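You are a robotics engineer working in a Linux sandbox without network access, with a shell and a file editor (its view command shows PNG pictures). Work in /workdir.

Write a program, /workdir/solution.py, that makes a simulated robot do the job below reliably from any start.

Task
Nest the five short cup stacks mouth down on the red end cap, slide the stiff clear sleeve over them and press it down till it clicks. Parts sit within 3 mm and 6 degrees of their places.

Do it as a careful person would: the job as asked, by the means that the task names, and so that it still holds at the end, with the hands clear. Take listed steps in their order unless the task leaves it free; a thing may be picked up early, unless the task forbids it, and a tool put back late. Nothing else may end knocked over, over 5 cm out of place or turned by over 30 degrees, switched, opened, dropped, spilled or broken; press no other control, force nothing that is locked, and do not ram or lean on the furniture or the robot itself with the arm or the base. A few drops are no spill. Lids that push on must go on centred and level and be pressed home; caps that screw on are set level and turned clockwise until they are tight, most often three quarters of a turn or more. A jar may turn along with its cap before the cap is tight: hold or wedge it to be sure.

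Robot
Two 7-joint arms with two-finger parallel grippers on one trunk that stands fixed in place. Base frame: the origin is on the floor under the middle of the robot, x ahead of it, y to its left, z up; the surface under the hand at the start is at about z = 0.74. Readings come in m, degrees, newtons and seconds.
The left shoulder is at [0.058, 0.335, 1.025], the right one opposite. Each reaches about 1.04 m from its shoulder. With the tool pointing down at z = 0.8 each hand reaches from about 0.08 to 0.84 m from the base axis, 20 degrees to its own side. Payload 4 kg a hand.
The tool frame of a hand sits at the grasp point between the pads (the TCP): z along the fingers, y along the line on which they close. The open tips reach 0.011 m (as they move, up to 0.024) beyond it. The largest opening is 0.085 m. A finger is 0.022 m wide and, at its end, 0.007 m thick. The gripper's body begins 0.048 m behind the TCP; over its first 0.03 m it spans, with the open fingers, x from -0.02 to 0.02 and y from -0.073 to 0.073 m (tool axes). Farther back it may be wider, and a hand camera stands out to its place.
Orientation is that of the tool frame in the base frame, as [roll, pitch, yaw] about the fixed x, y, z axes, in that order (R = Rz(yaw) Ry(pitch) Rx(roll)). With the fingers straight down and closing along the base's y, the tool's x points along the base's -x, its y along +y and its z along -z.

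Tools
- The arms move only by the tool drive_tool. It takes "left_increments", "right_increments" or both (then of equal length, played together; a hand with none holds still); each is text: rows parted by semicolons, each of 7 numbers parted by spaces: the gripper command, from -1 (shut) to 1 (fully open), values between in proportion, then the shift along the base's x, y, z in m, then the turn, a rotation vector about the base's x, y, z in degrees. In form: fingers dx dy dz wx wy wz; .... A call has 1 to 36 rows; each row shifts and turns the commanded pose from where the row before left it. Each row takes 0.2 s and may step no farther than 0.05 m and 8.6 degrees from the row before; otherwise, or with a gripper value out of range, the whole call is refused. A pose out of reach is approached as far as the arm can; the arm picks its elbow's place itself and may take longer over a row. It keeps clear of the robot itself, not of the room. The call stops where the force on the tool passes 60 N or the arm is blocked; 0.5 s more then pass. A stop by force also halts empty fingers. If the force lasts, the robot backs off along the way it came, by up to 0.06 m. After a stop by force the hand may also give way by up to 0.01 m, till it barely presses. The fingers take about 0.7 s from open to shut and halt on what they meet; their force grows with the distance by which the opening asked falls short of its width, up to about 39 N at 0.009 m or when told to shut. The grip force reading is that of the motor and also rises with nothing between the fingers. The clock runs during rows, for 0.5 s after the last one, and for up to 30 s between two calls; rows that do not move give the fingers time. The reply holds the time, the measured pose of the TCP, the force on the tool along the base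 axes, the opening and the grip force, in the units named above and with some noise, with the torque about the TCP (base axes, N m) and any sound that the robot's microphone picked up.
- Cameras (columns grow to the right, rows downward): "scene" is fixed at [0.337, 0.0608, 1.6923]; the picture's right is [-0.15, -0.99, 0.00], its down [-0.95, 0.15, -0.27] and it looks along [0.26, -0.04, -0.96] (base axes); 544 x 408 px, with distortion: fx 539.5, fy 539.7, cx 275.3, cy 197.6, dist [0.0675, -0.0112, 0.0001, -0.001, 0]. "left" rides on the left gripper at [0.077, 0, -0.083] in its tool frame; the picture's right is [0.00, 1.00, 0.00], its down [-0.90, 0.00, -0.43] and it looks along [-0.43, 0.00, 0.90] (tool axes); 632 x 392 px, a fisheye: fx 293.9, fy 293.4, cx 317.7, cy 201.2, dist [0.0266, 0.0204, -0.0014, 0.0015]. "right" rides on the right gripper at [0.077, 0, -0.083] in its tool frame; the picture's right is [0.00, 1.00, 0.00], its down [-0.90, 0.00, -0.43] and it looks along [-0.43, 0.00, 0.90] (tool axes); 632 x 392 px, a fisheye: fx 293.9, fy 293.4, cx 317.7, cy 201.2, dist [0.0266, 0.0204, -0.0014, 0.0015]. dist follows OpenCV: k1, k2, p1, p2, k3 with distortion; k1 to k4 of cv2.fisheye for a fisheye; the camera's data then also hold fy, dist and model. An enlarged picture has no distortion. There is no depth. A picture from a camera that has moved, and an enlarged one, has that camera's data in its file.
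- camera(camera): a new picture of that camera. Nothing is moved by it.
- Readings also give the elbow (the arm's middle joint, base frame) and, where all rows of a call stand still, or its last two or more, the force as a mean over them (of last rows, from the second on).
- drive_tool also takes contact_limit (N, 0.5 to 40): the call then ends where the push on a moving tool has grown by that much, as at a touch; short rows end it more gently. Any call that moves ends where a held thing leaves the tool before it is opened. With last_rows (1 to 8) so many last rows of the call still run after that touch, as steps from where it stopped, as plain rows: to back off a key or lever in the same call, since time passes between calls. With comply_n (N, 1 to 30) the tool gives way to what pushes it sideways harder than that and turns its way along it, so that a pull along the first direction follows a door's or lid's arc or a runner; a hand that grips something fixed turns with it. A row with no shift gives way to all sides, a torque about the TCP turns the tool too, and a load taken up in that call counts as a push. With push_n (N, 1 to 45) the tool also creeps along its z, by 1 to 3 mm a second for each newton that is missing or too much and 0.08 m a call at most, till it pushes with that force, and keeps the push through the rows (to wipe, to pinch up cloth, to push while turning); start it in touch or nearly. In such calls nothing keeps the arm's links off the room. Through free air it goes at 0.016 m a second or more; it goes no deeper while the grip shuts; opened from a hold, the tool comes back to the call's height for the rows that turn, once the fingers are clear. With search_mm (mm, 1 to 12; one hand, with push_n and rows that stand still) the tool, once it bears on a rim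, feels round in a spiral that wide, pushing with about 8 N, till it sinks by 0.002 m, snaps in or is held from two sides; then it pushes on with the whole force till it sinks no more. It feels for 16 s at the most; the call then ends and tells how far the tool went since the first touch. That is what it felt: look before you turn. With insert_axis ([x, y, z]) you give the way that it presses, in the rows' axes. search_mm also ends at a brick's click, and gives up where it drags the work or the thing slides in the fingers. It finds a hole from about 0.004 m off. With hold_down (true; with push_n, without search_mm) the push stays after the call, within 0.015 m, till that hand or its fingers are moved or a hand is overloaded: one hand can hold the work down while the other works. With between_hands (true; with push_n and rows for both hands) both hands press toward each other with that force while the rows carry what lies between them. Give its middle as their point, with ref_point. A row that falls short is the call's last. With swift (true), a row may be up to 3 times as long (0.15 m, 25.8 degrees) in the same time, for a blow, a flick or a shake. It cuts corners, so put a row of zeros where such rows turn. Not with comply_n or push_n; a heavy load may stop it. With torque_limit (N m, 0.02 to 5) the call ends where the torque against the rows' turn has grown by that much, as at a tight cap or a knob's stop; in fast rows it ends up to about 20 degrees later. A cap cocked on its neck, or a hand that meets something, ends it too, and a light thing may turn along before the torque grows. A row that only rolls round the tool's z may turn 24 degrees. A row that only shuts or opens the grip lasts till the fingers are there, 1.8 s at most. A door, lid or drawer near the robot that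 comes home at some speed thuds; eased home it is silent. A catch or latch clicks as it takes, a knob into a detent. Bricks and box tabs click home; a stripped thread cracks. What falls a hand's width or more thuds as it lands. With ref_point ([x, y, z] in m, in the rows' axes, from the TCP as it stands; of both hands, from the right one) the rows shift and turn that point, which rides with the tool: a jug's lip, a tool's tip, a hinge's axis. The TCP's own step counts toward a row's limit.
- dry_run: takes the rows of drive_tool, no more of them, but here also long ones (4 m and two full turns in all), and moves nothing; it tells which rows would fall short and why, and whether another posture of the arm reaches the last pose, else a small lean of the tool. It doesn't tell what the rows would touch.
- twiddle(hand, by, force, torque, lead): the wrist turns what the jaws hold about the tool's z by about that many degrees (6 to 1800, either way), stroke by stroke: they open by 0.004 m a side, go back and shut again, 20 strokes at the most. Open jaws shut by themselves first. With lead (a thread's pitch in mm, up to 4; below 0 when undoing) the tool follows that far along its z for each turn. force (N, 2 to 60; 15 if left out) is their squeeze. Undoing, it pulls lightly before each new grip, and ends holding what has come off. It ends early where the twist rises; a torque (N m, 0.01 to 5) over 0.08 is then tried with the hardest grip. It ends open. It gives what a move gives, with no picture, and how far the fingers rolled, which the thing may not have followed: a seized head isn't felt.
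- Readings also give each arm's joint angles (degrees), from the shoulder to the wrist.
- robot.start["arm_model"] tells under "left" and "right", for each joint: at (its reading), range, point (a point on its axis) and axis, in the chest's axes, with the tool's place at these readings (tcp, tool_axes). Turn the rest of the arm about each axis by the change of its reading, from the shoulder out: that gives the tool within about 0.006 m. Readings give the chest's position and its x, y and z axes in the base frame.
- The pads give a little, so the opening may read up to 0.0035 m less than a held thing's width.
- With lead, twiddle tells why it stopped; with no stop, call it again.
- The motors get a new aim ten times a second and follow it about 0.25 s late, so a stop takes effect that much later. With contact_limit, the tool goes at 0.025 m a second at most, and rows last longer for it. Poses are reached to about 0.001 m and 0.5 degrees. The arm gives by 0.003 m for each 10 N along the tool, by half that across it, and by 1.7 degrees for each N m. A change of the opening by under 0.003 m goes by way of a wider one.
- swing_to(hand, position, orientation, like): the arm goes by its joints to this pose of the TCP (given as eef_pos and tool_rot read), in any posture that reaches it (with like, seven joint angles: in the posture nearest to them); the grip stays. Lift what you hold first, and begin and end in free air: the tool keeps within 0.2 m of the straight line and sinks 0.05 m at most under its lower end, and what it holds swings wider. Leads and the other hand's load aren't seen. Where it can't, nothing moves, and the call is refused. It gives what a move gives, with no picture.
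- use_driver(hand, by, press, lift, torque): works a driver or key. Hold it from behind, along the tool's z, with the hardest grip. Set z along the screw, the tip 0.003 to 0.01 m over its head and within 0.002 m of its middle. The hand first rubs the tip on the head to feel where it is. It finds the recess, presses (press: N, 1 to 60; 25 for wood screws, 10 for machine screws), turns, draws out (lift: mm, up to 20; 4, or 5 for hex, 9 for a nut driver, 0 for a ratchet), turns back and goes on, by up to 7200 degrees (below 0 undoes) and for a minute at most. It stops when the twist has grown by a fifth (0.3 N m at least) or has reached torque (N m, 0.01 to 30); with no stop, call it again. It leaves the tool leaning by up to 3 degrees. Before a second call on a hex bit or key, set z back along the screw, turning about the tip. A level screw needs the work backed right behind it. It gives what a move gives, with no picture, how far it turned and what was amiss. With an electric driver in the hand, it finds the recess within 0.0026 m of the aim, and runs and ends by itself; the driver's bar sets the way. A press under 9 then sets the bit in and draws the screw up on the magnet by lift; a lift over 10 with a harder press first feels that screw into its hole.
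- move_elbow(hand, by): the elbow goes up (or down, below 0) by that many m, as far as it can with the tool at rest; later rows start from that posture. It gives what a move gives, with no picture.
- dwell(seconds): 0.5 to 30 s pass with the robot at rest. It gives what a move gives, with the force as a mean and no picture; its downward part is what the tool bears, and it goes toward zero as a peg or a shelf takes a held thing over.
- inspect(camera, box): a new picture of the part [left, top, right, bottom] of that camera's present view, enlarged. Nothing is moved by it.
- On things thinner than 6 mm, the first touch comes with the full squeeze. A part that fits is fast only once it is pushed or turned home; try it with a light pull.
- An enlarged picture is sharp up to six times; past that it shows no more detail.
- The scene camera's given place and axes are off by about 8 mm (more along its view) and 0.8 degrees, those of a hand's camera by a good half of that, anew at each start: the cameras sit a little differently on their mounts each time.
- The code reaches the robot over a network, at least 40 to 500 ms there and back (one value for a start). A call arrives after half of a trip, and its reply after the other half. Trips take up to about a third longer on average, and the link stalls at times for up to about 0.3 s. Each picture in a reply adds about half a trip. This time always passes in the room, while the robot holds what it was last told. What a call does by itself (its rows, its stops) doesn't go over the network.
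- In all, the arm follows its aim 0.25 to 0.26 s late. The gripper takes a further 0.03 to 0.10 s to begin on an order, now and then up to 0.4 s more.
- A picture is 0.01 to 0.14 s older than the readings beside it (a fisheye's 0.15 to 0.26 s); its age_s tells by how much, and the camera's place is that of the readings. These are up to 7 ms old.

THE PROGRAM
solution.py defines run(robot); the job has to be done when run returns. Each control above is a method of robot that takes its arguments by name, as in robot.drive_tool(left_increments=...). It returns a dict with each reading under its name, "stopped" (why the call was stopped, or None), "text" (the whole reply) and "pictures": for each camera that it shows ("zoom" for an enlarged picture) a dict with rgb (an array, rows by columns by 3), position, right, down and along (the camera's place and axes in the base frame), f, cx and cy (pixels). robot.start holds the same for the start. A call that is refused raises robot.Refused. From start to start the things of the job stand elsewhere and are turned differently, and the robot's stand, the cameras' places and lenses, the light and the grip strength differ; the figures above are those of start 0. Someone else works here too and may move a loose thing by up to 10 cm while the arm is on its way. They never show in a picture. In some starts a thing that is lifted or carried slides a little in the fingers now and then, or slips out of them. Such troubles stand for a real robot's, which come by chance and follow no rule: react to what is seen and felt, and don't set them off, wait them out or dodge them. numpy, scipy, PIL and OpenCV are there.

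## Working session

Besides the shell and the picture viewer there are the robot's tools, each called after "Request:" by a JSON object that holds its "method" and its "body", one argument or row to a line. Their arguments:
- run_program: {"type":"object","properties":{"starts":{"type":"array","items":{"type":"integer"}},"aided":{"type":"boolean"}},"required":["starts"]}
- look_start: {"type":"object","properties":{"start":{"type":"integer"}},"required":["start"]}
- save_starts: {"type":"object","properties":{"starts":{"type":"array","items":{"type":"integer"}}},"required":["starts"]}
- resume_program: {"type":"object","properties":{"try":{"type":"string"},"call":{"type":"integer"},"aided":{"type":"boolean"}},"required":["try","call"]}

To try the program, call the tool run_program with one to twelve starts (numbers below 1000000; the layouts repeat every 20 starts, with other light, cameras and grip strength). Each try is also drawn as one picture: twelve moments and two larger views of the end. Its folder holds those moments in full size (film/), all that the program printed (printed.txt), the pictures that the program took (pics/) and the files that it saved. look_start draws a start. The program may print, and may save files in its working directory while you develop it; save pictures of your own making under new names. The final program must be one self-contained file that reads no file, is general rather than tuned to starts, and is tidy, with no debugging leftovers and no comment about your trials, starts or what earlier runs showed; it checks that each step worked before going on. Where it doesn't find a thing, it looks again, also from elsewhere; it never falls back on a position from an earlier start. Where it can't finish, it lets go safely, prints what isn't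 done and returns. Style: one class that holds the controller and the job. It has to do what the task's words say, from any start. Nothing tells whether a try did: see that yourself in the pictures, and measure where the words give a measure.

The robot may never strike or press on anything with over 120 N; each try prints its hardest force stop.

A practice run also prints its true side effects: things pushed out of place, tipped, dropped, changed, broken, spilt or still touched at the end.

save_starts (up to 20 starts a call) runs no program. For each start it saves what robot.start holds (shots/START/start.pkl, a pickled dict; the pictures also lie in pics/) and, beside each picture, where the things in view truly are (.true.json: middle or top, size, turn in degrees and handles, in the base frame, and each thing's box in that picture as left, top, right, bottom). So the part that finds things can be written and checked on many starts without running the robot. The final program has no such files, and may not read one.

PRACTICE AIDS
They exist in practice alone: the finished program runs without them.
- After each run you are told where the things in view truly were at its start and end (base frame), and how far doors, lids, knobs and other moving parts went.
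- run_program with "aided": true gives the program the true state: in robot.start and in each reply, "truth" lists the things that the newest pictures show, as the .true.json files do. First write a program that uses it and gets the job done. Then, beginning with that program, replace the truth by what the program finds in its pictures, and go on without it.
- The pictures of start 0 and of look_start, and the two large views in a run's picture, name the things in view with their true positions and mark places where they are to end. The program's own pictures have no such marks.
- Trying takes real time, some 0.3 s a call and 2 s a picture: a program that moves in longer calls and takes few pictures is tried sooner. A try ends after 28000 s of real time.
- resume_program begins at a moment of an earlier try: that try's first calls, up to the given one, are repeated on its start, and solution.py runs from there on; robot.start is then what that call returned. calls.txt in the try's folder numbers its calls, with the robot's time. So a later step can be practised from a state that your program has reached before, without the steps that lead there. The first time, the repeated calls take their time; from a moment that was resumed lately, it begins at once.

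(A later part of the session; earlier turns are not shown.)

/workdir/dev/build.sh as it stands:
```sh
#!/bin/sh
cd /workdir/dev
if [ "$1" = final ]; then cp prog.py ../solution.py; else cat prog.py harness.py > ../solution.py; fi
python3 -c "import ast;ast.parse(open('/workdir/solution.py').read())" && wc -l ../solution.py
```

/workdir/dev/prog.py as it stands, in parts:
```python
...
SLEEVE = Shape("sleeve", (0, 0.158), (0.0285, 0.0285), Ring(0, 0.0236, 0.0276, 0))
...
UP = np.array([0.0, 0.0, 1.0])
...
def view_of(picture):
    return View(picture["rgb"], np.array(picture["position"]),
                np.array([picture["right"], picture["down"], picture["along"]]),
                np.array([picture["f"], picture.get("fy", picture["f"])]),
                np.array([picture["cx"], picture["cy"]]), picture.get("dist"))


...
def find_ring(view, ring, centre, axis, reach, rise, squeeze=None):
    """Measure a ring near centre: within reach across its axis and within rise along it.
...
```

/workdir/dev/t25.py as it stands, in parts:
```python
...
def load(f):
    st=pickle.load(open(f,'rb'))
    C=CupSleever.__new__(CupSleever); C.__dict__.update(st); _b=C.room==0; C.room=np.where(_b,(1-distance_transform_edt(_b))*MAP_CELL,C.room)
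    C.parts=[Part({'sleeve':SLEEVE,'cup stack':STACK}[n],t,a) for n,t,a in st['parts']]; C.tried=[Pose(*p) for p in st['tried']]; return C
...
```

Request:
{"method": "run_program", "body": {
  "starts": [512,513,514,515,516,517,518,519,520,521,522,523]
}}

```text
start 512: the program ran to its end; ended at 441 s after 232 calls; force stops 0; side effects: none; picture: runs/034_start512/film.png
truly, at the start (base frame, m): five-cup stack middle [0.569, 0.139, 0.773], turned 156.0 degrees; five-cup stack middle [0.634, 0.315, 0.773], turned 15.0 degrees; five-cup stack middle [0.709, 0.123, 0.773], turned 62.0 degrees; five-cup stack middle [0.718, 0.307, 0.773], turned -120.0 degrees; five-cup stack middle [0.625, -0.154, 0.773], turned -93.0 degrees; stiff clear sleeve middle [0.726, -0.314, 0.819], turned 18.0 degrees; red sleeve end cap middle [0.72, -0.015, 0.756], turned -90.0 degrees; red scrap tray middle [0.435, 0.49, 0.751], turned -90.0 degrees
truly, at the end (base frame, m): five-cup stack middle [0.72, -0.016, 0.827], turned 149.0 degrees; five-cup stack middle [0.72, -0.015, 0.869], turned -34.0 degrees; five-cup stack middle [0.72, -0.016, 0.785], turned 56.0 degrees; five-cup stack middle [0.72, -0.015, 0.848], turned -154.0 degrees; five-cup stack middle [0.72, -0.016, 0.806], turned -84.0 degrees; stiff clear sleeve middle [0.72, -0.015, 0.831], turned 42.0 degrees; brass cone nut middle [0.435, 0.61, 0.861], turned -90.0 degrees; nylon pilot cone middle [0.435, 0.61, 0.835], turned -90.0 degrees; new curling die middle [0.435, 0.61, 0.81], turned -90.0 degrees; red scrap tray middle [0.435, 0.49, 0.751], turned -90.0 degrees; yellow hose plug middle [0.385, -0.552, 0.748], turned -180.0 degrees; red hose plug middle [0.465, -0.562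, 0.748], turned -180.0 degrees; blue hose plug middle [0.545, -0.557, 0.748], turned -180.0 degrees; worn curling die middle [0.435, 0.715, 0.748], turned -78.0 degrees; curling punch leaflet middle [0.704, 0.65, 0.873], turned -90.0 degrees
Done: the stacks are nested on the cap and the sleeve has clicked home.

start 513: the program ran to its end; ended at 373 s after 224 calls; force stops 0; side effects: none; picture: runs/034_start513/film.png
truly, at the start (base frame, m): five-cup stack middle [0.518, 0.038, 0.773], turned -22.0 degrees; five-cup stack middle [0.654, 0.191, 0.773], turned -160.0 degrees; five-cup stack middle [0.652, 0.023, 0.773], turned 133.0 degrees; five-cup stack middle [0.691, 0.106, 0.773], turned 17.0 degrees; five-cup stack middle [0.583, -0.182, 0.773], turned -56.0 degrees; stiff clear sleeve middle [0.675, -0.349, 0.819], turned 38.0 degrees; red sleeve end cap middle [0.67, -0.115, 0.756], turned -90.0 degrees; red scrap tray middle [0.385, 0.39, 0.751], turned -90.0 degrees; brass cone nut middle [0.385, 0.51, 0.861], turned -90.0 degrees; nylon pilot cone middle [0.385, 0.51, 0.835], turned -90.0 degrees; new curling die middle [0.385, 0.51, 0.81], turned -90.0 degrees; curling punch leaflet middle [0.653, 0.55, 0.873], turned -90.0 degrees; sleeving leaflet middle [0.85, -0.104, 0.873], turned -90.0 degrees
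truly, at the end (base frame, m): five-cup stack middle [0.67, -0.114, 0.827], turned -24.0 degrees; five-cup stack middle [0.67, -0.114, 0.869], turned 172.0 degrees; five-cup stack middle [0.67, -0.114, 0.806], turned 119.0 degrees; five-cup stack middle [0.67, -0.114, 0.848], turned 15.0 degrees; five-cup stack middle [0.67, -0.114, 0.785], turned -51.0 degrees; stiff clear sleeve middle [0.67, -0.114, 0.831], turned 59.0 degrees; curling punch leaflet middle [0.653, 0.55, 0.873], turned -90.0 degrees; red scrap tray middle [0.385, 0.39, 0.751], turned -90.0 degrees; red hose plug middle [0.415, -0.662, 0.748], turned -180.0 degrees; blue hose plug middle [0.495, -0.657, 0.748], turned -180.0 degrees; yellow hose plug middle [0.335, -0.652, 0.748], turned -180.0 degrees
Done: the stacks are nested on the cap and the sleeve has clicked home.

start 514: the program ran to its end; ended at 415 s after 258 calls; force stops 0; side effects: none; picture: runs/034_start514/film.png
truly, at the start (base frame, m): five-cup stack middle [0.544, -0.025, 0.773], turned -8.0 degrees; five-cup stack middle [0.62, 0.139, 0.773], turned -22.0 degrees; five-cup stack middle [0.64, -0.052, 0.773], turned -98.0 degrees; five-cup stack middle [0.743, 0.249, 0.773], turned -6.0 degrees; five-cup stack middle [0.597, -0.159, 0.773], turned 42.0 degrees; stiff clear sleeve middle [0.739, -0.241, 0.819], turned 95.0 degrees; red scrap tray middle [0.435, 0.44, 0.751], turned -90.0 degrees; brass cone nut middle [0.435, 0.56, 0.861], turned -90.0 degrees
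truly, at the end (base frame, m): five-cup stack middle [0.72, -0.064, 0.827], turned -11.0 degrees; five-cup stack middle [0.72, -0.064, 0.848], turned -32.0 degrees; five-cup stack middle [0.72, -0.065, 0.785], turned -93.0 degrees; five-cup stack middle [0.72, -0.064, 0.869], turned -25.0 degrees; five-cup stack middle [0.72, -0.065, 0.806], turned 52.0 degrees; stiff clear sleeve middle [0.72, -0.065, 0.831], turned 107.0 degrees; red scrap tray middle [0.435, 0.44, 0.751], turned -90.0 degrees; yellow hose plug middle [0.385, -0.602, 0.748], turned -180.0 degrees; red hose plug middle [0.465, -0.612, 0.748], turned -180.0 degrees; blue hose plug middle [0.545, -0.607, 0.748], turned -180.0 degrees; curling punch leaflet middle [0.703, 0.6, 0.873], turned -90.0 degrees
Setback: a cup stack is no longer where it was.
Done: the stacks are nested on the cap and the sleeve has clicked home.

start 515: the program ran to its end; ended at 502 s after 305 calls; force stops 0; side effects: none; picture: runs/034_start515/film.png
truly, at the start (base frame, m): five-cup stack middle [0.582, 0.335, 0.773], turned -95.0 degrees; five-cup stack middle [0.665, 0.421, 0.773], turned 169.0 degrees; five-cup stack middle [0.619, 0.227, 0.773], turned -43.0 degrees; five-cup stack middle [0.727, 0.314, 0.773], turned -83.0 degrees; five-cup stack middle [0.558, 0.115, 0.773], turned 170.0 degrees; stiff clear sleeve middle [0.578, 0.026, 0.819], turned 43.0 degrees; red scrap tray middle [0.435, 0.59, 0.751], turned -90.0 degrees; brass cone nut middle [0.435, 0.71, 0.861], turned -90.0 degrees; nylon pilot cone middle [0.435, 0.71, 0.835], turned -90.0 degrees; new curling die middle [0.435, 0.71, 0.81], turned -90.0 degrees; curling punch leaflet middle [0.703, 0.75, 0.873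], turned -90.0 degrees; sleeving leaflet middle [0.91, 0.197, 0.873], turned -90.0 degrees; red sleeve end cap middle [0.72, 0.085, 0.756], turned -90.0 degrees
truly, at the end (base frame, m): five-cup stack middle [0.72, 0.084, 0.848], turned -122.0 degrees; five-cup stack middle [0.72, 0.085, 0.869], turned 125.0 degrees; five-cup stack middle [0.72, 0.085, 0.806], turned -47.0 degrees; five-cup stack middle [0.72, 0.084, 0.827], turned -99.0 degrees; five-cup stack middle [0.72, 0.085, 0.785], turned -174.0 degrees; stiff clear sleeve middle [0.72, 0.085, 0.831], turned 72.0 degrees; red hose plug middle [0.465, -0.462, 0.748], turned -180.0 degrees; yellow hose plug middle [0.385, -0.452, 0.748], turned -180.0 degrees; blue hose plug middle [0.545, -0.457, 0.748], turned -180.0 degrees; red scrap tray middle [0.435, 0.59, 0.751], turned -90.0 degrees
Setback: the sleeve slipped out of the fingers.
Setback: the sleeve slipped out of the fingers.
Done: the stacks are nested on the cap and the sleeve has clicked home.

start 516: the program ran to its end; ended at 406 s after 236 calls; force stops 0; side effects: none; picture: runs/034_start516/film.png
truly, at the start (base frame, m): five-cup stack middle [0.565, 0.171, 0.773], turned -84.0 degrees; five-cup stack middle [0.641, 0.27, 0.773], turned -10.0 degrees; five-cup stack middle [0.651, 0.154, 0.773], turned -67.0 degrees; five-cup stack middle [0.749, 0.26, 0.773], turned 147.0 degrees; five-cup stack middle [0.552, 0.089, 0.773], turned -14.0 degrees; stiff clear sleeve middle [0.619, -0.117, 0.819], turned 107.0 degrees; red sleeve end cap middle [0.67, 0.035, 0.756], turned -90.0 degrees; red scrap tray middle [0.385, 0.54, 0.751], turned -90.0 degrees; sleeving leaflet middle [0.844, -0.016, 0.873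], turned -95.0 degrees; brass cone nut middle [0.385, 0.66, 0.861], turned -90.0 degrees; nylon pilot cone middle [0.385, 0.66, 0.835], turned -90.0 degrees; new curling die middle [0.385, 0.66, 0.81], turned -90.0 degrees; curling punch leaflet middle [0.654, 0.7, 0.873], turned -90.0 degrees
truly, at the end (base frame, m): five-cup stack middle [0.67, 0.035, 0.827], turned -95.0 degrees; five-cup stack middle [0.67, 0.035, 0.848], turned -28.0 degrees; five-cup stack middle [0.67, 0.035, 0.785], turned -79.0 degrees; five-cup stack middle [0.67, 0.035, 0.869], turned 129.0 degrees; five-cup stack middle [0.67, 0.035, 0.806], turned -26.0 degrees; stiff clear sleeve middle [0.67, 0.035, 0.831], turned 114.0 degrees; red hose plug middle [0.415, -0.512, 0.748], turned -180.0 degrees; blue hose plug middle [0.495, -0.507, 0.748], turned -180.0 degrees; red scrap tray middle [0.385, 0.54, 0.751], turned -90.0 degrees; yellow hose plug middle [0.335, -0.502, 0.748], turned -180.0 degrees; curling punch leaflet middle [0.654, 0.7, 0.873], turned -90.0 degrees
Setback: the cup stack slipped out of the fingers.
Done: the stacks are nested on the cap and the sleeve has clicked home.

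start 517: the program ran to its end; ended at 590 s after 359 calls; force stops 1, the hardest at 63 N; side effects: none; picture: runs/034_start517/film.png
truly, at the start (base frame, m): five-cup stack middle [0.585, 0.225, 0.773], turned 145.0 degrees; five-cup stack middle [0.715, 0.279, 0.773], turned 56.0 degrees; five-cup stack middle [0.721, 0.153, 0.773], turned 72.0 degrees; five-cup stack middle [0.718, 0.378, 0.773], turned -4.0 degrees; five-cup stack middle [0.639, 0.061, 0.773], turned 71.0 degrees; stiff clear sleeve middle [0.648, -0.111, 0.819], turned -14.0 degrees; red sleeve end cap middle [0.72, 0.035, 0.756], turned -90.0 degrees; red scrap tray middle [0.435, 0.54, 0.751], turned -90.0 degrees; blue hose plug middle [0.545, -0.507, 0.748], turned -180.0 degrees; brass cone nut middle [0.435, 0.66, 0.861], turned -90.0 degrees; red hose plug middle [0.465, -0.512, 0.748], turned -180.0 degrees
truly, at the end (base frame, m): five-cup stack middle [0.719, 0.034, 0.827], turned 114.0 degrees; five-cup stack middle [0.719, 0.034, 0.848], turned 17.0 degrees; five-cup stack middle [0.719, 0.034, 0.806], turned 62.0 degrees; five-cup stack middle [0.719, 0.034, 0.869], turned -48.0 degrees; five-cup stack middle [0.719, 0.034, 0.785], turned 70.0 degrees; stiff clear sleeve middle [0.72, 0.035, 0.831], turned -10.0 degrees; red hose plug middle [0.465, -0.512, 0.748], turned -180.0 degrees; yellow hose plug middle [0.385, -0.502, 0.748], turned -180.0 degrees; red scrap tray middle [0.435, 0.54, 0.751], turned -90.0 degrees; blue hose plug middle [0.545, -0.507, 0.748], turned -180.0 degrees; curling punch leaflet middle [0.704, 0.7, 0.873], turned -90.0 degrees
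Setback: the cup stack slipped out of the fingers.
Setback: the cup stack slipped out of the fingers.
Setback: the sleeve's top is not where it should be.
While backing off: the right hand was stopped: stopped in row 3 (right hand): the force on the tool passed its limit at 63 N (the readings are from after the stop); the commanded pose is now the measured one.
Setback: the sleeve's top is not where it should be.
Done: the stacks are nested on the cap and the sleeve has clicked home.

start 518: the program ran to its end; ended at 379 s after 228 calls; force stops 0; side effects: none; picture: runs/034_start518/film.png
truly, at the start (base frame, m): five-cup stack middle [0.73, 0.268, 0.773], turned -156.0 degrees; five-cup stack middle [0.572, 0.254, 0.773], turned 12.0 degrees; five-cup stack middle [0.648, 0.15, 0.773], turned 128.0 degrees; five-cup stack middle [0.79, 0.352, 0.773], turned -139.0 degrees; five-cup stack middle [0.636, -0.032, 0.773], turned -85.0 degrees; stiff clear sleeve middle [0.655, -0.114, 0.819], turned 90.0 degrees; red scrap tray middle [0.435, 0.54, 0.751], turned -90.0 degrees; red sleeve end cap middle [0.72, 0.035, 0.756], turned -90.0 degrees
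truly, at the end (base frame, m): five-cup stack middle [0.719, 0.035, 0.827], turned -176.0 degrees; five-cup stack middle [0.719, 0.035, 0.848], turned -4.0 degrees; five-cup stack middle [0.719, 0.035, 0.806], turned 117.0 degrees; five-cup stack middle [0.719, 0.035, 0.869], turned -162.0 degrees; five-cup stack middle [0.719, 0.035, 0.785], turned -68.0 degrees; stiff clear sleeve middle [0.72, 0.035, 0.831], turned 102.0 degrees; red hose plug middle [0.465, -0.512, 0.748], turned -180.0 degrees; yellow hose plug middle [0.385, -0.502, 0.748], turned -180.0 degrees; red scrap tray middle [0.435, 0.54, 0.751], turned -90.0 degrees; blue hose plug middle [0.545, -0.507, 0.748], turned -180.0 degrees; curling punch leaflet middle [0.703, 0.7, 0.873], turned -90.0 degrees; worn curling die middle [0.435, 0.765, 0.748], turned -78.0 degrees
Done: the stacks are nested on the cap and the sleeve has clicked home.

start 519: the program ran to its end; ended at 465 s after 240 calls; force stops 0; side effects: none; picture: runs/034_start519/film.png
truly, at the start (base frame, m): five-cup stack middle [0.582, 0.132, 0.773], turned -133.0 degrees; five-cup stack middle [0.69, 0.094, 0.773], turned 34.0 degrees; five-cup stack middle [0.74, -0.009, 0.773], turned -170.0 degrees; five-cup stack middle [0.68, 0.198, 0.773], turned -96.0 degrees; five-cup stack middle [0.591, -0.095, 0.773], turned -151.0 degrees; stiff clear sleeve middle [0.712, -0.361, 0.819], turned 121.0 degrees; red scrap tray middle [0.435, 0.39, 0.751], turned -90.0 degrees; brass cone nut middle [0.435, 0.51, 0.861], turned -90.0 degrees; red sleeve end cap middle [0.72, -0.115, 0.756], turned -90.0 degrees; nylon pilot cone middle [0.435, 0.51, 0.835], turned -90.0 degrees; new curling die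 middle [0.435, 0.51, 0.81], turned -90.0 degrees
truly, at the end (base frame, m): five-cup stack middle [0.721, -0.114, 0.848], turned -146.0 degrees; five-cup stack middle [0.721, -0.114, 0.827], turned 28.0 degrees; five-cup stack middle [0.721, -0.114, 0.785], turned -179.0 degrees; five-cup stack middle [0.721, -0.114, 0.869], turned -124.0 degrees; five-cup stack middle [0.721, -0.114, 0.806], turned -160.0 degrees; stiff clear sleeve middle [0.72, -0.115, 0.831], turned 141.0 degrees; red scrap tray middle [0.435, 0.39, 0.751], turned -90.0 degrees; curling punch leaflet middle [0.703, 0.55, 0.873], turned -90.0 degrees; yellow hose plug middle [0.385, -0.652, 0.748], turned -180.0 degrees; red hose plug middle [0.465, -0.662, 0.748], turned -180.0 degrees; blue hose plug middle [0.545, -0.657, 0.748], turned -180.0 degrees
Setback: a cup stack is no longer where it was.
Done: the stacks are nested on the cap and the sleeve has clicked home.

start 520: the program ran to its end; ended at 425 s after 216 calls; force stops 0; side effects: none; picture: runs/034_start520/film.png
truly, at the start (base frame, m): five-cup stack middle [0.602, 0.177, 0.773], turned 136.0 degrees; five-cup stack middle [0.647, 0.307, 0.773], turned -174.0 degrees; five-cup stack middle [0.711, 0.078, 0.773], turned 66.0 degrees; five-cup stack middle [0.76, 0.277, 0.773], turned -32.0 degrees; five-cup stack middle [0.576, 0.085, 0.773], turned 95.0 degrees; stiff clear sleeve middle [0.574, -0.223, 0.819], turned 109.0 degrees; red sleeve end cap middle [0.67, -0.015, 0.756], turned -90.0 degrees; sleeving leaflet middle [0.868, -0.027, 0.873], turned -91.0 degrees; red scrap tray middle [0.385, 0.49, 0.751], turned -90.0 degrees
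truly, at the end (base frame, m): five-cup stack middle [0.671, -0.014, 0.827], turned 126.0 degrees; five-cup stack middle [0.67, -0.014, 0.869], turned 156.0 degrees; five-cup stack middle [0.67, -0.014, 0.785], turned 38.0 degrees; five-cup stack middle [0.671, -0.014, 0.848], turned -61.0 degrees; five-cup stack middle [0.67, -0.014, 0.806], turned 58.0 degrees; stiff clear sleeve middle [0.67, -0.015, 0.831], turned 125.0 degrees; red scrap tray middle [0.385, 0.49, 0.751], turned -90.0 degrees; red hose plug middle [0.415, -0.562, 0.748], turned -180.0 degrees; blue hose plug middle [0.495, -0.557, 0.748], turned -180.0 degrees; yellow hose plug middle [0.335, -0.552, 0.748], turned -180.0 degrees; curling punch leaflet middle [0.654, 0.65, 0.873], turned -90.0 degrees; worn curling die middle [0.385, 0.715, 0.748], turned -78.0 degrees
Done: the stacks are nested on the cap and the sleeve has clicked home.

start 521: the program ran to its end; ended at 500 s after 281 calls; force stops 0; side effects: none; picture: runs/034_start521/film.png
truly, at the start (base frame, m): five-cup stack middle [0.564, 0.273, 0.773], turned -15.0 degrees; five-cup stack middle [0.586, 0.378, 0.773], turned 68.0 degrees; five-cup stack middle [0.731, 0.2, 0.773], turned -29.0 degrees; five-cup stack middle [0.675, 0.407, 0.773], turned -91.0 degrees; five-cup stack middle [0.614, 0.128, 0.773], turned 29.0 degrees; stiff clear sleeve middle [0.727, -0.112, 0.819], turned -141.0 degrees; red scrap tray middle [0.435, 0.59, 0.751], turned -90.0 degrees; brass cone nut middle [0.435, 0.71, 0.861], turned -90.0 degrees; red sleeve end cap middle [0.72, 0.085, 0.756], turned -90.0 degrees; nylon pilot cone middle [0.435, 0.71, 0.835], turned -90.0 degrees; new curling die middle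 [0.435, 0.71, 0.81], turned -90.0 degrees; blue hose plug middle [0.545, -0.457, 0.748], turned -180.0 degrees; red hose plug middle [0.465, -0.462, 0.748], turned -180.0 degrees; curling punch leaflet middle [0.704, 0.75, 0.873], turned -90.0 degrees
truly, at the end (base frame, m): five-cup stack middle [0.72, 0.085, 0.827], turned -30.0 degrees; five-cup stack middle [0.72, 0.085, 0.848], turned 38.0 degrees; five-cup stack middle [0.72, 0.085, 0.806], turned -37.0 degrees; five-cup stack middle [0.72, 0.085, 0.869], turned -119.0 degrees; five-cup stack middle [0.72, 0.085, 0.785], turned 30.0 degrees; stiff clear sleeve middle [0.72, 0.085, 0.831], turned -124.0 degrees; brass cone nut middle [0.435, 0.71, 0.861], turned -90.0 degrees; red hose plug middle [0.465, -0.462, 0.748], turned -180.0 degrees; yellow hose plug middle [0.385, -0.452, 0.748], turned -180.0 degrees; nylon pilot cone middle [0.435, 0.71, 0.835], turned -90.0 degrees; blue hose plug middle [0.545, -0.457, 0.748], turned -180.0 degrees; red scrap tray middle [0.435, 0.59, 0.751], turned -90.0 degrees; new curling die middle [0.435, 0.71, 0.81], turned -90.0 degrees
Setback: the cup stack slipped out of the fingers.
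Setback: the sleeve slipped out of the fingers.
Done: the stacks are nested on the cap and the sleeve has clicked home.

start 522: the program ran to its end; ended at 407 s after 226 calls; force stops 0; side effects: none; picture: runs/034_start522/film.png
truly, at the start (base frame, m): five-cup stack middle [0.565, 0.148, 0.773], turned 110.0 degrees; five-cup stack middle [0.619, 0.294, 0.773], turned -115.0 degrees; five-cup stack middle [0.685, 0.145, 0.773], turned -24.0 degrees; five-cup stack middle [0.722, 0.231, 0.773], turned 67.0 degrees; five-cup stack middle [0.515, -0.148, 0.773], turned 13.0 degrees; stiff clear sleeve middle [0.648, -0.145, 0.819], turned 107.0 degrees; red sleeve end cap middle [0.67, -0.015, 0.756], turned -90.0 degrees; sleeving leaflet middle [0.849, -0.043, 0.873], turned -86.0 degrees; red scrap tray middle [0.385, 0.49, 0.751], turned -90.0 degrees; blue hose plug middle [0.495, -0.557, 0.748], turned -180.0 degrees
truly, at the end (base frame, m): five-cup stack middle [0.67, -0.015, 0.806], turned 103.0 degrees; five-cup stack middle [0.67, -0.015, 0.869], turned -142.0 degrees; five-cup stack middle [0.67, -0.015, 0.785], turned -55.0 degrees; five-cup stack middle [0.67, -0.015, 0.848], turned 45.0 degrees; five-cup stack middle [0.67, -0.015, 0.827], turned 6.0 degrees; stiff clear sleeve middle [0.67, -0.015, 0.831], turned 116.0 degrees; new curling die middle [0.385, 0.61, 0.81], turned -90.0 degrees; red scrap tray middle [0.385, 0.49, 0.751], turned -90.0 degrees; red hose plug middle [0.415, -0.562, 0.748], turned -180.0 degrees; blue hose plug middle [0.495, -0.557, 0.748], turned -180.0 degrees; yellow hose plug middle [0.335, -0.552, 0.748], turned -180.0 degrees; curling punch leaflet middle [0.654, 0.65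, 0.873], turned -90.0 degrees; worn curling die middle [0.385, 0.715, 0.748], turned -78.0 degrees
Done: the stacks are nested on the cap and the sleeve has clicked home.

start 523: the program ran to its end; ended at 489 s after 296 calls; force stops 0; side effects: none; picture: runs/034_start523/film.png
truly, at the start (base frame, m): five-cup stack middle [0.517, -0.026, 0.773], turned 109.0 degrees; five-cup stack middle [0.662, 0.184, 0.773], turned -29.0 degrees; five-cup stack middle [0.644, 0.073, 0.773], turned -37.0 degrees; five-cup stack middle [0.853, 0.198, 0.773], turned -12.0 degrees; five-cup stack middle [0.582, -0.301, 0.773], turned 179.0 degrees; stiff clear sleeve middle [0.632, -0.157, 0.819], turned -11.0 degrees; red sleeve end cap middle [0.67, -0.065, 0.756], turned -90.0 degrees; red scrap tray middle [0.385, 0.44, 0.751], turned -90.0 degrees; blue hose plug middle [0.495, -0.607, 0.748], turned -180.0 degrees; red hose plug middle [0.415, -0.612, 0.748], turned -180.0 degrees
truly, at the end (base frame, m): five-cup stack middle [0.67, -0.065, 0.785], turned 100.0 degrees; five-cup stack middle [0.67, -0.066, 0.827], turned -66.0 degrees; five-cup stack middle [0.671, -0.065, 0.806], turned -118.0 degrees; five-cup stack middle [0.67, -0.066, 0.869], turned -35.0 degrees; five-cup stack middle [0.67, -0.066, 0.848], turned -147.0 degrees; stiff clear sleeve middle [0.67, -0.065, 0.831], turned -5.0 degrees; red scrap tray middle [0.385, 0.44, 0.751], turned -90.0 degrees; red hose plug middle [0.415, -0.612, 0.748], turned -180.0 degrees; blue hose plug middle [0.495, -0.607, 0.748], turned -180.0 degrees; curling punch leaflet middle [0.653, 0.6, 0.873], turned -90.0 degrees; yellow hose plug middle [0.335, -0.602, 0.748], turned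 -180.0 degrees
Setback: a cup stack is no longer where it was.
Setback: the cup stack slipped out of the fingers.
Done: the stacks are nested on the cap and the sleeve has clicked home.
```

```bash
cd /workdir; cmp dev/prog.py solution.py && echo same; cd runs/034_start517; ls; ls pics | grep png | tail -42 | tr '\n' ' '; echo; sed -n 225,345p calls.txt | awk '{printf "%s:%s:%s ", $1,$2,substr($4,1,3)}'; echo; ls film
```

```text
same
calls.txt
film
film.png
pics
printed.txt
solution.py
241_right.png 243_right.png 248_left.png 249_zoom.png 252_zoom.png 259_zoom.png 271_zoom.png 275_zoom.png 278_right.png 279_zoom.png 282_zoom.png 291_zoom.png 292_zoom.png 303_zoom.png 304_zoom.png 306_right.png 308_right.png 310_right.png 313_left.png 315_left.png 317_left.png 321_zoom.png 324_right.png 325_zoom.png 328_zoom.png 334_zoom.png 335_zoom.png 348_zoom.png 350_right.png 352_right.png 355_right.png 358_left.png 360_left.png 362_left.png 364_zoom.png 367_left.png 368_zoom.png 372_zoom.png 378_zoom.png 379_zoom.png 380_zoom.png 402_zoom.png 
225:366.5:dri 226:368.6:dri 227:370.6:dri 228:372.6:dri 229:374.7:dri 230:376.4:dri 231:378.0:dri 232:379.4:dri 233:380.5:dri 234:381.5:dri 235:381.6:ins 236:386.4:dri 237:390.2:dri 238:390.4:ins 239:392.5:dri 240:393.5:dri 241:393.6:cam 242:393.9:ins 243:395.2:dri 244:398.8:dri 245:398.9:ins 246:400.4:dri 247:401.4:dri 248:403.2:dri 249:404.7:dri 250:406.2:dri 251:408.4:dri 252:410.2:dri 253:410.4:ins 254:410.9:ins 255:412.1:dri 256:414.2:dri 257:416.9:dri 258:418.1:dri 259:420.6:dri 260:422.0:dri 261:423.1:dri 262:426.5:dri 263:430.5:dri 264:430.6:ins 265:431.0:ins 266:433.9:dri 267:434.0:cam 268:435.8:dri 269:435.9:cam 270:437.8:dri 271:437.9:cam 272:441.5:dri 273:444.3:dri 274:444.4:cam 275:446.2:dri 276:446.3:cam 277:448.2:dri 278:448.4:cam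 279:458.6:dri 280:462.6:dri 281:462.8:ins 282:464.6:dri 283:465.6:dri 284:465.7:cam 285:466.0:ins 286:467.3:dri 287:470.9:dri 288:471.1:ins 289:472.4:dri 290:474.2:dri 291:475.6:dri 292:477.9:dri 293:479.8:dri 294:479.9:ins 295:480.3:ins 296:481.6:dri 297:483.6:dri 298:485.9:dri 299:488.6:dri 300:490.5:dri 301:491.9:dri 302:493.1:dri 303:494.6:dri 304:495.6:dri 305:499.0:dri 306:503.0:dri 307:503.2:ins 308:506.2:dri 309:506.3:cam 310:508.0:dri 311:508.1:cam 312:510.1:dri 313:510.2:cam 314:513.7:dri 315:516.5:dri 316:516.6:cam 317:518.4:dri 318:518.5:cam 319:520.4:dri 320:520.5:cam 321:529.5:dri 322:529.6:ins 323:531.7:dri 324:532.7:dri 325:532.9:cam 326:533.1:ins 327:534.4:dri 328:538.0:dri 329:538.1:ins 330:539.5:dri 331:541.3:dri 332:542.8:dri 333:545.2:dri 334:547.2:dri 335:547.3:ins 336:547.8:ins 337:548.1:ins 338:549.6:dri 339:551.4:dri 340:553.4:dri 341:555.5:dri 342:557.5:dri 343:559.5:dri 344:561.5:dri 345:563.6:dri 
00_0s.png
01_32s.png
02_57s.png
03_85s.png
04_113s.png
05_144s.png
06_191s.png
07_247s.png
08_308s.png
09_386s.png
10_484s.png
11_590s.png
```

View /workdir/runs/034_start517/film.png

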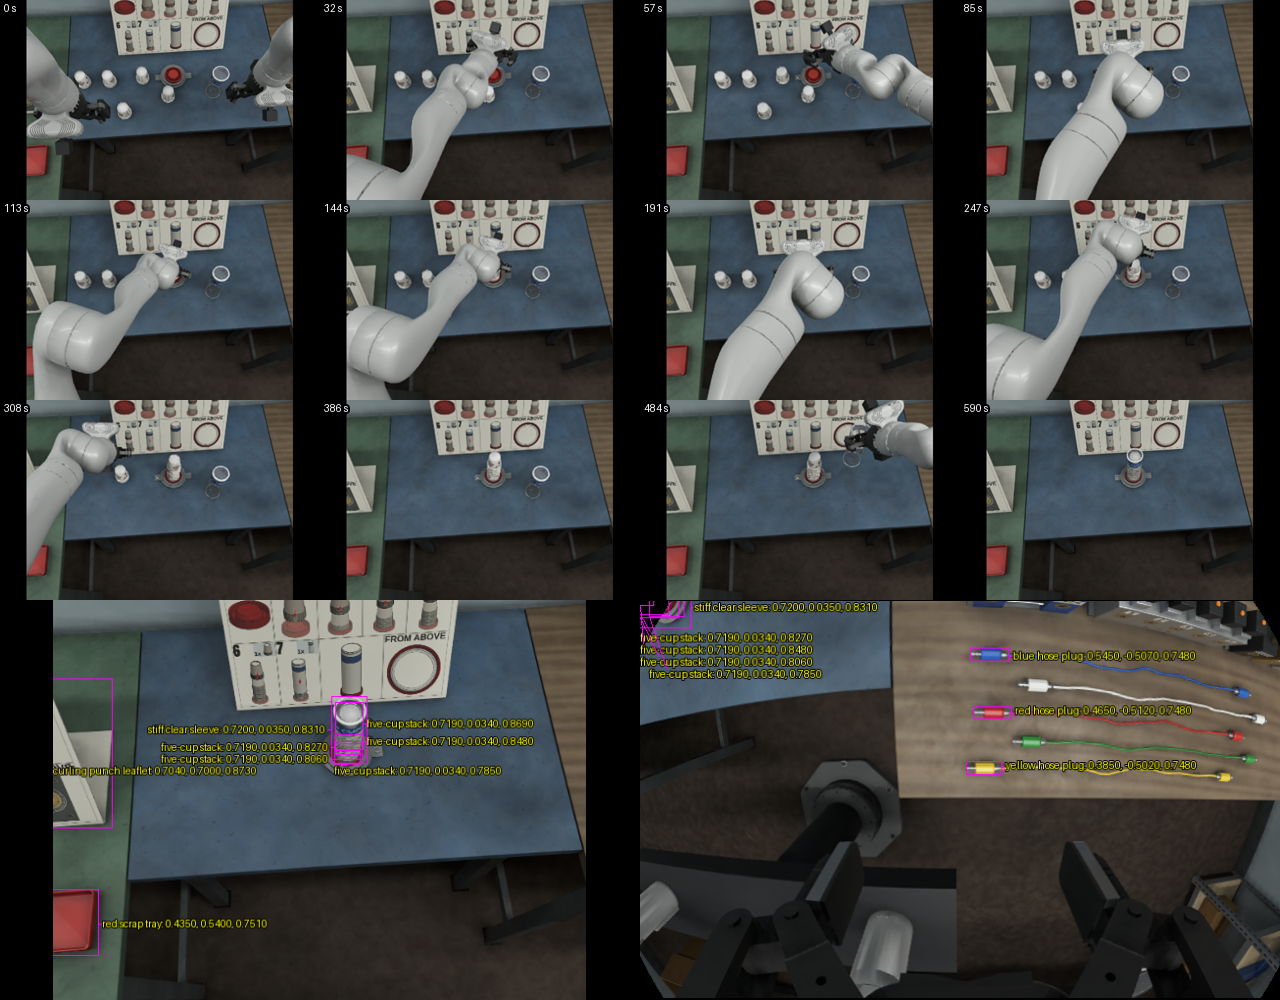

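```bash
cd /workdir/dev; python3 - <<'E'
import cv2,numpy as np,json
fs=[('034_start517',n) for n in (282,291,292,328,334,335,372,378,379)]
import glob
print(sorted(glob.glob('/workdir/runs/033_start509/pics/2[45]*_zoom.png')))
fs+=[('033_start509',n) for n in (251,258,259)]
ims=[]
for r,n in fs:
    im=cv2.imread(f'/workdir/runs/{r}/pics/{n}_zoom.png'); j=json.load(open(f'/workdir/runs/{r}/pics/{n}_zoom.json'))
    print(r,n,im.shape,{k:(np.round(v,4).tolist() if not isinstance(v,(str,dict)) else v) for k,v in j.items()})
    im=cv2.resize(im,(400,400),interpolation=cv2.INTER_AREA); cv2.putText(im,f'{r[-3:]} {n}',(5,20),0,0.6,(0,255,255),2); ims.append(im)
cv2.imwrite('a.png',np.vstack([np.hstack(ims[i:i+3]) for i in range(0,12,3)]))
E
head -5 ../runs/034_start517/calls.txt; cat mkres.py | head -40
```

```text
['/workdir/runs/033_start509/pics/240_zoom.png', '/workdir/runs/033_start509/pics/243_zoom.png', '/workdir/runs/033_start509/pics/247_zoom.png', '/workdir/runs/033_start509/pics/251_zoom.png', '/workdir/runs/033_start509/pics/258_zoom.png', '/workdir/runs/033_start509/pics/259_zoom.png']
034_start517 282 (632, 632, 3) {'position': [0.6574, -0.1096, 0.9876], 'right': [0.3559, -0.9346, -0.0007], 'down': [-0.9057, -0.3447, -0.2469], 'along': [0.2304, 0.0885, -0.9691], 'f': 500.0, 'cx': 327.8, 'cy': 214.7, 'age_s': 0.233}
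034_start517 291 (632, 632, 3) {'position': [0.727, 0.0375, 1.172], 'right': [0.4896, -0.872, 0.0051], 'down': [-0.8417, -0.4741, -0.2582], 'along': [0.2275, 0.1222, -0.9661], 'f': 1346.0, 'cx': 319.4, 'cy': -91.0, 'age_s': 0.235}
034_start517 292 (632, 632, 3) {'position': [0.727, 0.0374, 1.1722], 'right': [0.4896, -0.872, 0.005], 'down': [-0.8417, -0.4741, -0.2582], 'along': [0.2276, 0.1222, -0.9661], 'f': 480.6, 'cx': 315.1, 'cy': 228.7, 'age_s': 0.236}
034_start517 328 (632, 632, 3) {'position': [0.6992, -0.0796, 0.9873], 'right': [0.3745, -0.9272, -0.0012], 'down': [-0.8976, -0.3622, -0.2515], 'along': [0.2327, 0.0953, -0.9679], 'f': 500.0, 'cx': 320.2, 'cy': 215.1, 'age_s': 0.214}
034_start517 334 (632, 632, 3) {'position': [0.7267, 0.0382, 1.1715], 'right': [0.4866, -0.8735, 0.0043], 'down': [-0.8448, -0.4719, -0.2524], 'along': [0.2225, 0.1193, -0.9677], 'f': 1348.5, 'cx': 324.6, 'cy': -86.9, 'age_s': 0.224}
034_start517 335 (632, 632, 3) {'position': [0.7267, 0.0383, 1.1715], 'right': [0.4864, -0.8738, 0.0044], 'down': [-0.8449, -0.4716, -0.2526], 'along': [0.2227, 0.1192, -0.9676], 'f': 476.8, 'cx': 315.1, 'cy': 231.5, 'age_s': 0.232}
034_start517 372 (632, 632, 3) {'position': [0.6966, -0.087, 0.987], 'right': [-0.4355, -0.9002, 0.0002], 'down': [-0.8706, 0.421, -0.2547], 'along': [0.2293, -0.1111, -0.967], 'f': 500.2, 'cx': 317.6, 'cy': 215.2, 'age_s': 0.193}
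034_start517 378 (632, 632, 3) {'position': [0.7256, 0.0302, 1.173], 'right': [-0.4101, -0.912, -0.003], 'down': [-0.8829, 0.3978, -0.2495], 'along': [0.2288, -0.0997, -0.9683], 'f': 1349.8, 'cx': 319.4, 'cy': -87.0, 'age_s': 0.178}
034_start517 379 (632, 632, 3) {'position': [0.7256, 0.0302, 1.1729], 'right': [-0.4102, -0.912, -0.0029], 'down': [-0.883, 0.3979, -0.2493], 'along': [0.2285, -0.0996, -0.9684], 'f': 512.3, 'cx': 315.0, 'cy': 206.9, 'age_s': 0.189}
033_start509 251 (632, 632, 3) {'position': [0.6597, -0.2249, 0.9897], 'right': [0.1888, -0.982, -0.0011], 'down': [-0.9507, -0.1825, -0.2509], 'along': [0.2461, 0.0484, -0.968], 'f': 508.1, 'cx': 325.4, 'cy': 209.2, 'age_s': 0.197}
033_start509 258 (632, 632, 3) {'position': [0.673, -0.0657, 1.174], 'right': [0.4056, -0.914, 0.0057], 'down': [-0.8846, -0.3941, -0.2491], 'along': [0.2299, 0.096, -0.9684], 'f': 1348.5, 'cx': 324.6, 'cy': -86.9, 'age_s': 0.2}
033_start509 259 (632, 632, 3) {'position': [0.6729, -0.0661, 1.1743], 'right': [0.4053, -0.9142, 0.0055], 'down': [-0.8847, -0.3937, -0.2493], 'along': [0.23, 0.0963, -0.9684], 'f': 480.5, 'cx': 322.5, 'cy': 228.5, 'age_s': 0.191}
1 1.8 s drive_tool
2 8.9 s swing_to
3 11.8 s drive_tool
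4 20.3 s swing_to
5 21.3 s drive_tool
"""python3 mkres.py RUN NESTED ROUNDS: appends to solution.py a stub that reuses that run's calibration"""
import sys,re
T=open(f'/workdir/runs/{sys.argv[1]}/trace.txt').read()
v=[[float(y) for y in x.split()] for x in re.findall(r'\[([^\]]*)\]',re.search(r' cap (\[.*)',T)[1])]
open('/workdir/solution.py','a').write(f'''
_V = [np.array(x) for x in {v}]
CupSleever.find_cap = lambda self: _V[0] / 1e3
def _cal(self, cap):
    self.cap = cap; self.table = cap[2] - 0.025; self.nested = {sys.argv[2]}; self.pile = self.seat(self.nested - 1) if self.nested else cap
    self.mount_errors = {{'left': np.r_[_V[1] / 1e3, _V[2] / 10], 'right': np.r_[_V[3] / 1e3, _V[4] / 10]}}
    _w(' cap', *_V)
CupSleever.calibrate = _cal
ROUNDS = {sys.argv[3]}
''')
```

View /workdir/dev/a.png

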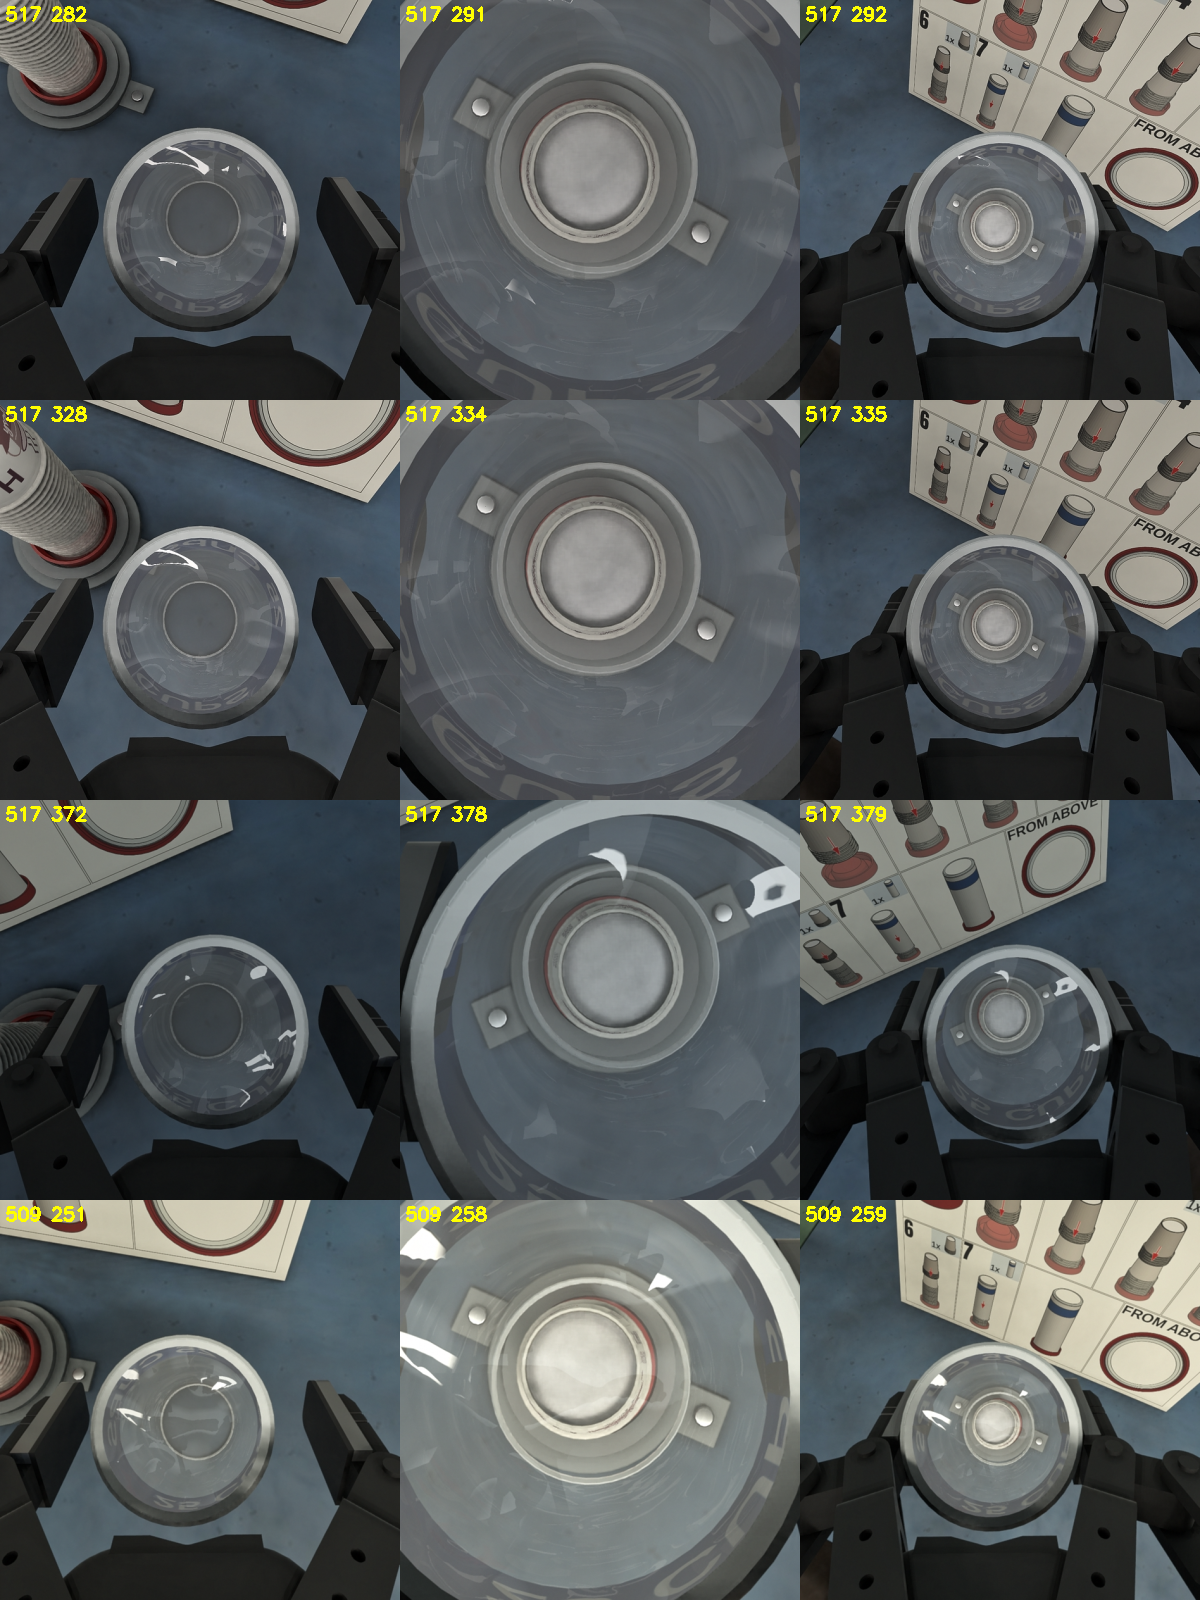

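```bash
cd /workdir/dev; cp prog.py prog_v9.py; cat > t26.py <<'E'
import json,pickle,glob
from prog import *
np.set_printoptions(precision=4,suppress=True,linewidth=200)
def V(r,n):
    j=json.load(open(f'/workdir/runs/{r}/pics/{n}_zoom.json')); j['rgb']=cv2.imread(f'/workdir/runs/{r}/pics/{n}_zoom.png')[...,::-1]; return view_of(j)
for r,n in (('034_start517',292),('034_start517',335),('034_start517',379),('033_start509',259)):
    v=V(r,n); ray=v.axes.T@np.r_[(np.array([316,362])-v.middle)/v.focal,1]; c=v.origin+ray*(0.09/-ray[2])
    s,m=find_ring(v,SLEEVE.ring,c,UP,0.012,0.012); print(r,n,round(s,2),m-v.origin)
Q=[]
for f in sorted(glob.glob('/workdir/runs/0[23][512]_*/rings.pkl')):
    try: R=pickle.load(open(f,'rb'))
    except Exception as e: continue
    for x in R:
        if x['name']=='clear' and 'measure_load' in x['by']: Q.append((round(float(x['q']),2),f.split('/')[3]))
print(len(Q),sorted(Q)[:14])
E
python3 t26.py
cat > ../solution.py <<'E'
def run(robot):
    print(robot.start["text"])
    robot.camera(camera="scene")
    robot.camera(camera="right")
E
```

```text
034_start517 292 0.33 [-0.0014 -0.0009 -0.085 ]
034_start517 335 0.37 [-0.0021 -0.0018 -0.0852]
034_start517 379 0.69 [-0.0077 -0.0019 -0.0994]
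033_start509 259 0.38 [-0.0054  0.0012 -0.091 ]
64 [(0.12, '021_start5'), (0.17, '021_start5'), (0.17, '021_start5'), (0.22, '021_start5'), (0.24, '021_start5'), (0.24, '021_start5'), (0.26, '021_start5'), (0.27, '021_start5'), (0.28, '021_start5'), (0.29, '021_start5'), (0.29, '025_start332'), (0.3, '021_start5'), (0.3, '021_start5'), (0.31, '021_start5')]
```

Request:
{"method": "resume_program", "body": {
  "try": "034_start517",
  "call": 258,
  "aided": true
}}

```text
start 517: the program ran to its end; ended at 412 s after 2 calls; force stops 0; side effects: tube sleeve is still touched; picture: runs/035_start517/film.png
truly, at the start (base frame, m): five-cup stack middle [0.585, 0.225, 0.773], turned 145.0 degrees; five-cup stack middle [0.715, 0.279, 0.773], turned 56.0 degrees; five-cup stack middle [0.721, 0.153, 0.773], turned 72.0 degrees; five-cup stack middle [0.718, 0.378, 0.773], turned -4.0 degrees; five-cup stack middle [0.639, 0.061, 0.773], turned 71.0 degrees; stiff clear sleeve middle [0.648, -0.111, 0.819], turned -14.0 degrees; red sleeve end cap middle [0.72, 0.035, 0.756], turned -90.0 degrees; red scrap tray middle [0.435, 0.54, 0.751], turned -90.0 degrees; blue hose plug middle [0.545, -0.507, 0.748], turned -180.0 degrees; brass cone nut middle [0.435, 0.66, 0.861], turned -90.0 degrees; red hose plug middle [0.465, -0.512, 0.748], turned -180.0 degrees
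truly, at the end (base frame, m): five-cup stack middle [0.72, 0.037, 0.827], turned 127.0 degrees; five-cup stack middle [0.72, 0.037, 0.848], turned 12.0 degrees; five-cup stack middle [0.72, 0.036, 0.806], turned 60.0 degrees; five-cup stack middle [0.757, -0.097, 0.763], turned -145.0 degrees; five-cup stack middle [0.72, 0.036, 0.785], turned 70.0 degrees; stiff clear sleeve middle [0.679, -0.071, 0.819], turned -7.0 degrees; red sleeve end cap middle [0.72, 0.035, 0.756], turned -90.0 degrees; sleeving leaflet middle [0.924, 0.035, 0.873], turned -90.0 degrees; brass cone nut middle [0.435, 0.66, 0.861], turned -90.0 degrees; nylon pilot cone middle [0.435, 0.66, 0.835], turned -90.0 degrees; new curling die middle [0.435, 0.66, 0.81], turned -90.0 degrees; red scrap tray middle [0.435, 0.54, 0.751], turned -90.0 degrees
time: 411.5
left_eef_pos: [0.4286, 0.448, 1.099]
left_tool_rot: [177.0, -3.7, -4.6]
left_ft_force: [1.0, -0.1, -0.2]
left_wrist_torque: [0.03, 0.0, -0.02]
left_grip_width: 0.0844
left_grasp_force: 0.1
left_joint angles: [-28.7, 9.0, -8.8, 87.2, -3.0, 81.8, 25.1]
left_elbow: [0.113, 0.3649, 1.4424]
right_eef_pos: [0.6823, -0.0691, 0.872]
right_tool_rot: [-178.8, -38.9, 29.0]
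right_ft_force: [1.7, -0.2, 17.8]
right_wrist_torque: [-0.35, -0.21, 0.0]
right_grip_width: 0.0561
right_grasp_force: 19.7
right_joint angles: [11.0, 41.3, -12.9, 97.2, 4.4, 4.0, 7.3]
right_elbow: [0.3307, -0.2846, 1.3414]
right joints allow a turn about the tool's z of: [260.0, -230.0]
chest position: [-0.0005, 0.0001, 1.0246]
chest axes: [[1.0, 0.0, 0.0004], [0.0, 1.0, -0.0001], [-0.0004, 0.0001, 1.0]]
```

```bash
cd /workdir/dev; ./build.sh final
```

```text
1329 ../solution.py
```

```bash
cd /workdir/dev; cat > ../solution.py <<'E'
def run(robot):
    s = robot.start
    print({k: s[k] for k in s if k.startswith("right_") or k in ("time", "stopped")})
    s = robot.dwell(seconds=1.0)
    print({k: s[k] for k in ("right_eef_pos", "right_ft_force")})
E
cat ../runs/035_start517/calls.txt | tail -12; ls ../runs/035_start517
```

```text
249 398.6 s drive_tool
250 400.2 s drive_tool
251 402.4 s drive_tool
252 404.2 s drive_tool
253 404.3 s inspect
254 404.8 s inspect
255 406.1 s drive_tool
256 408.1 s drive_tool
257 410.3 s drive_tool
258 411.5 s drive_tool
259 411.6 s camera
260 411.9 s camera
calls.txt
film
film.png
pics
printed.txt
solution.py
```

Request:
{"method": "resume_program", "body": {
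  "try": "034_start517",
  "call": 255
}}

```text
start 517: the program ran to its end; ended at 408 s after 1 calls; force stops 0; side effects: tube sleeve is still touched; picture: runs/036_start517/film.png
truly, at the start (base frame, m): five-cup stack middle [0.585, 0.225, 0.773], turned 145.0 degrees; five-cup stack middle [0.715, 0.279, 0.773], turned 56.0 degrees; five-cup stack middle [0.721, 0.153, 0.773], turned 72.0 degrees; five-cup stack middle [0.718, 0.378, 0.773], turned -4.0 degrees; five-cup stack middle [0.639, 0.061, 0.773], turned 71.0 degrees; stiff clear sleeve middle [0.648, -0.111, 0.819], turned -14.0 degrees; red sleeve end cap middle [0.72, 0.035, 0.756], turned -90.0 degrees; red scrap tray middle [0.435, 0.54, 0.751], turned -90.0 degrees; blue hose plug middle [0.545, -0.507, 0.748], turned -180.0 degrees; brass cone nut middle [0.435, 0.66, 0.861], turned -90.0 degrees; red hose plug middle [0.465, -0.512, 0.748], turned -180.0 degrees
truly, at the end (base frame, m): five-cup stack middle [0.72, 0.037, 0.827], turned 127.0 degrees; five-cup stack middle [0.72, 0.037, 0.848], turned 12.0 degrees; five-cup stack middle [0.72, 0.036, 0.806], turned 60.0 degrees; five-cup stack middle [0.757, -0.097, 0.763], turned -145.0 degrees; five-cup stack middle [0.72, 0.036, 0.785], turned 70.0 degrees; stiff clear sleeve middle [0.72, 0.033, 1.007], turned -8.0 degrees; red sleeve end cap middle [0.72, 0.035, 0.756], turned -90.0 degrees; sleeving leaflet middle [0.924, 0.035, 0.873], turned -90.0 degrees; brass cone nut middle [0.435, 0.66, 0.861], turned -90.0 degrees; nylon pilot cone middle [0.435, 0.66, 0.835], turned -90.0 degrees; new curling die middle [0.435, 0.66, 0.81], turned -90.0 degrees; red scrap tray middle [0.435, 0.54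, 0.751], turned -90.0 degrees
{'stopped': None, 'time': 406.1, 'right_eef_pos': [0.7225, 0.0337, 1.0594], 'right_tool_rot': [-179.7, -40.3, 29.3], 'right_ft_force': [0.3, -0.7, 0.1], 'right_mean force': [-0.3, -0.16, -0.36], 'right_wrist_torque': [-0.03, -0.01, 0.01], 'right_grip_width': 0.056, 'right_grasp_force': 19.3, 'right_joint angles': [23.9, 36.7, -8.5, 66.2, 7.5, 37.2, -3.8], 'right_elbow': [0.2906, -0.2343, 1.3626]}
{'right_eef_pos': [0.7225, 0.0338, 1.0594], 'right_ft_force': [0.3, -0.7, -1.2]}
```

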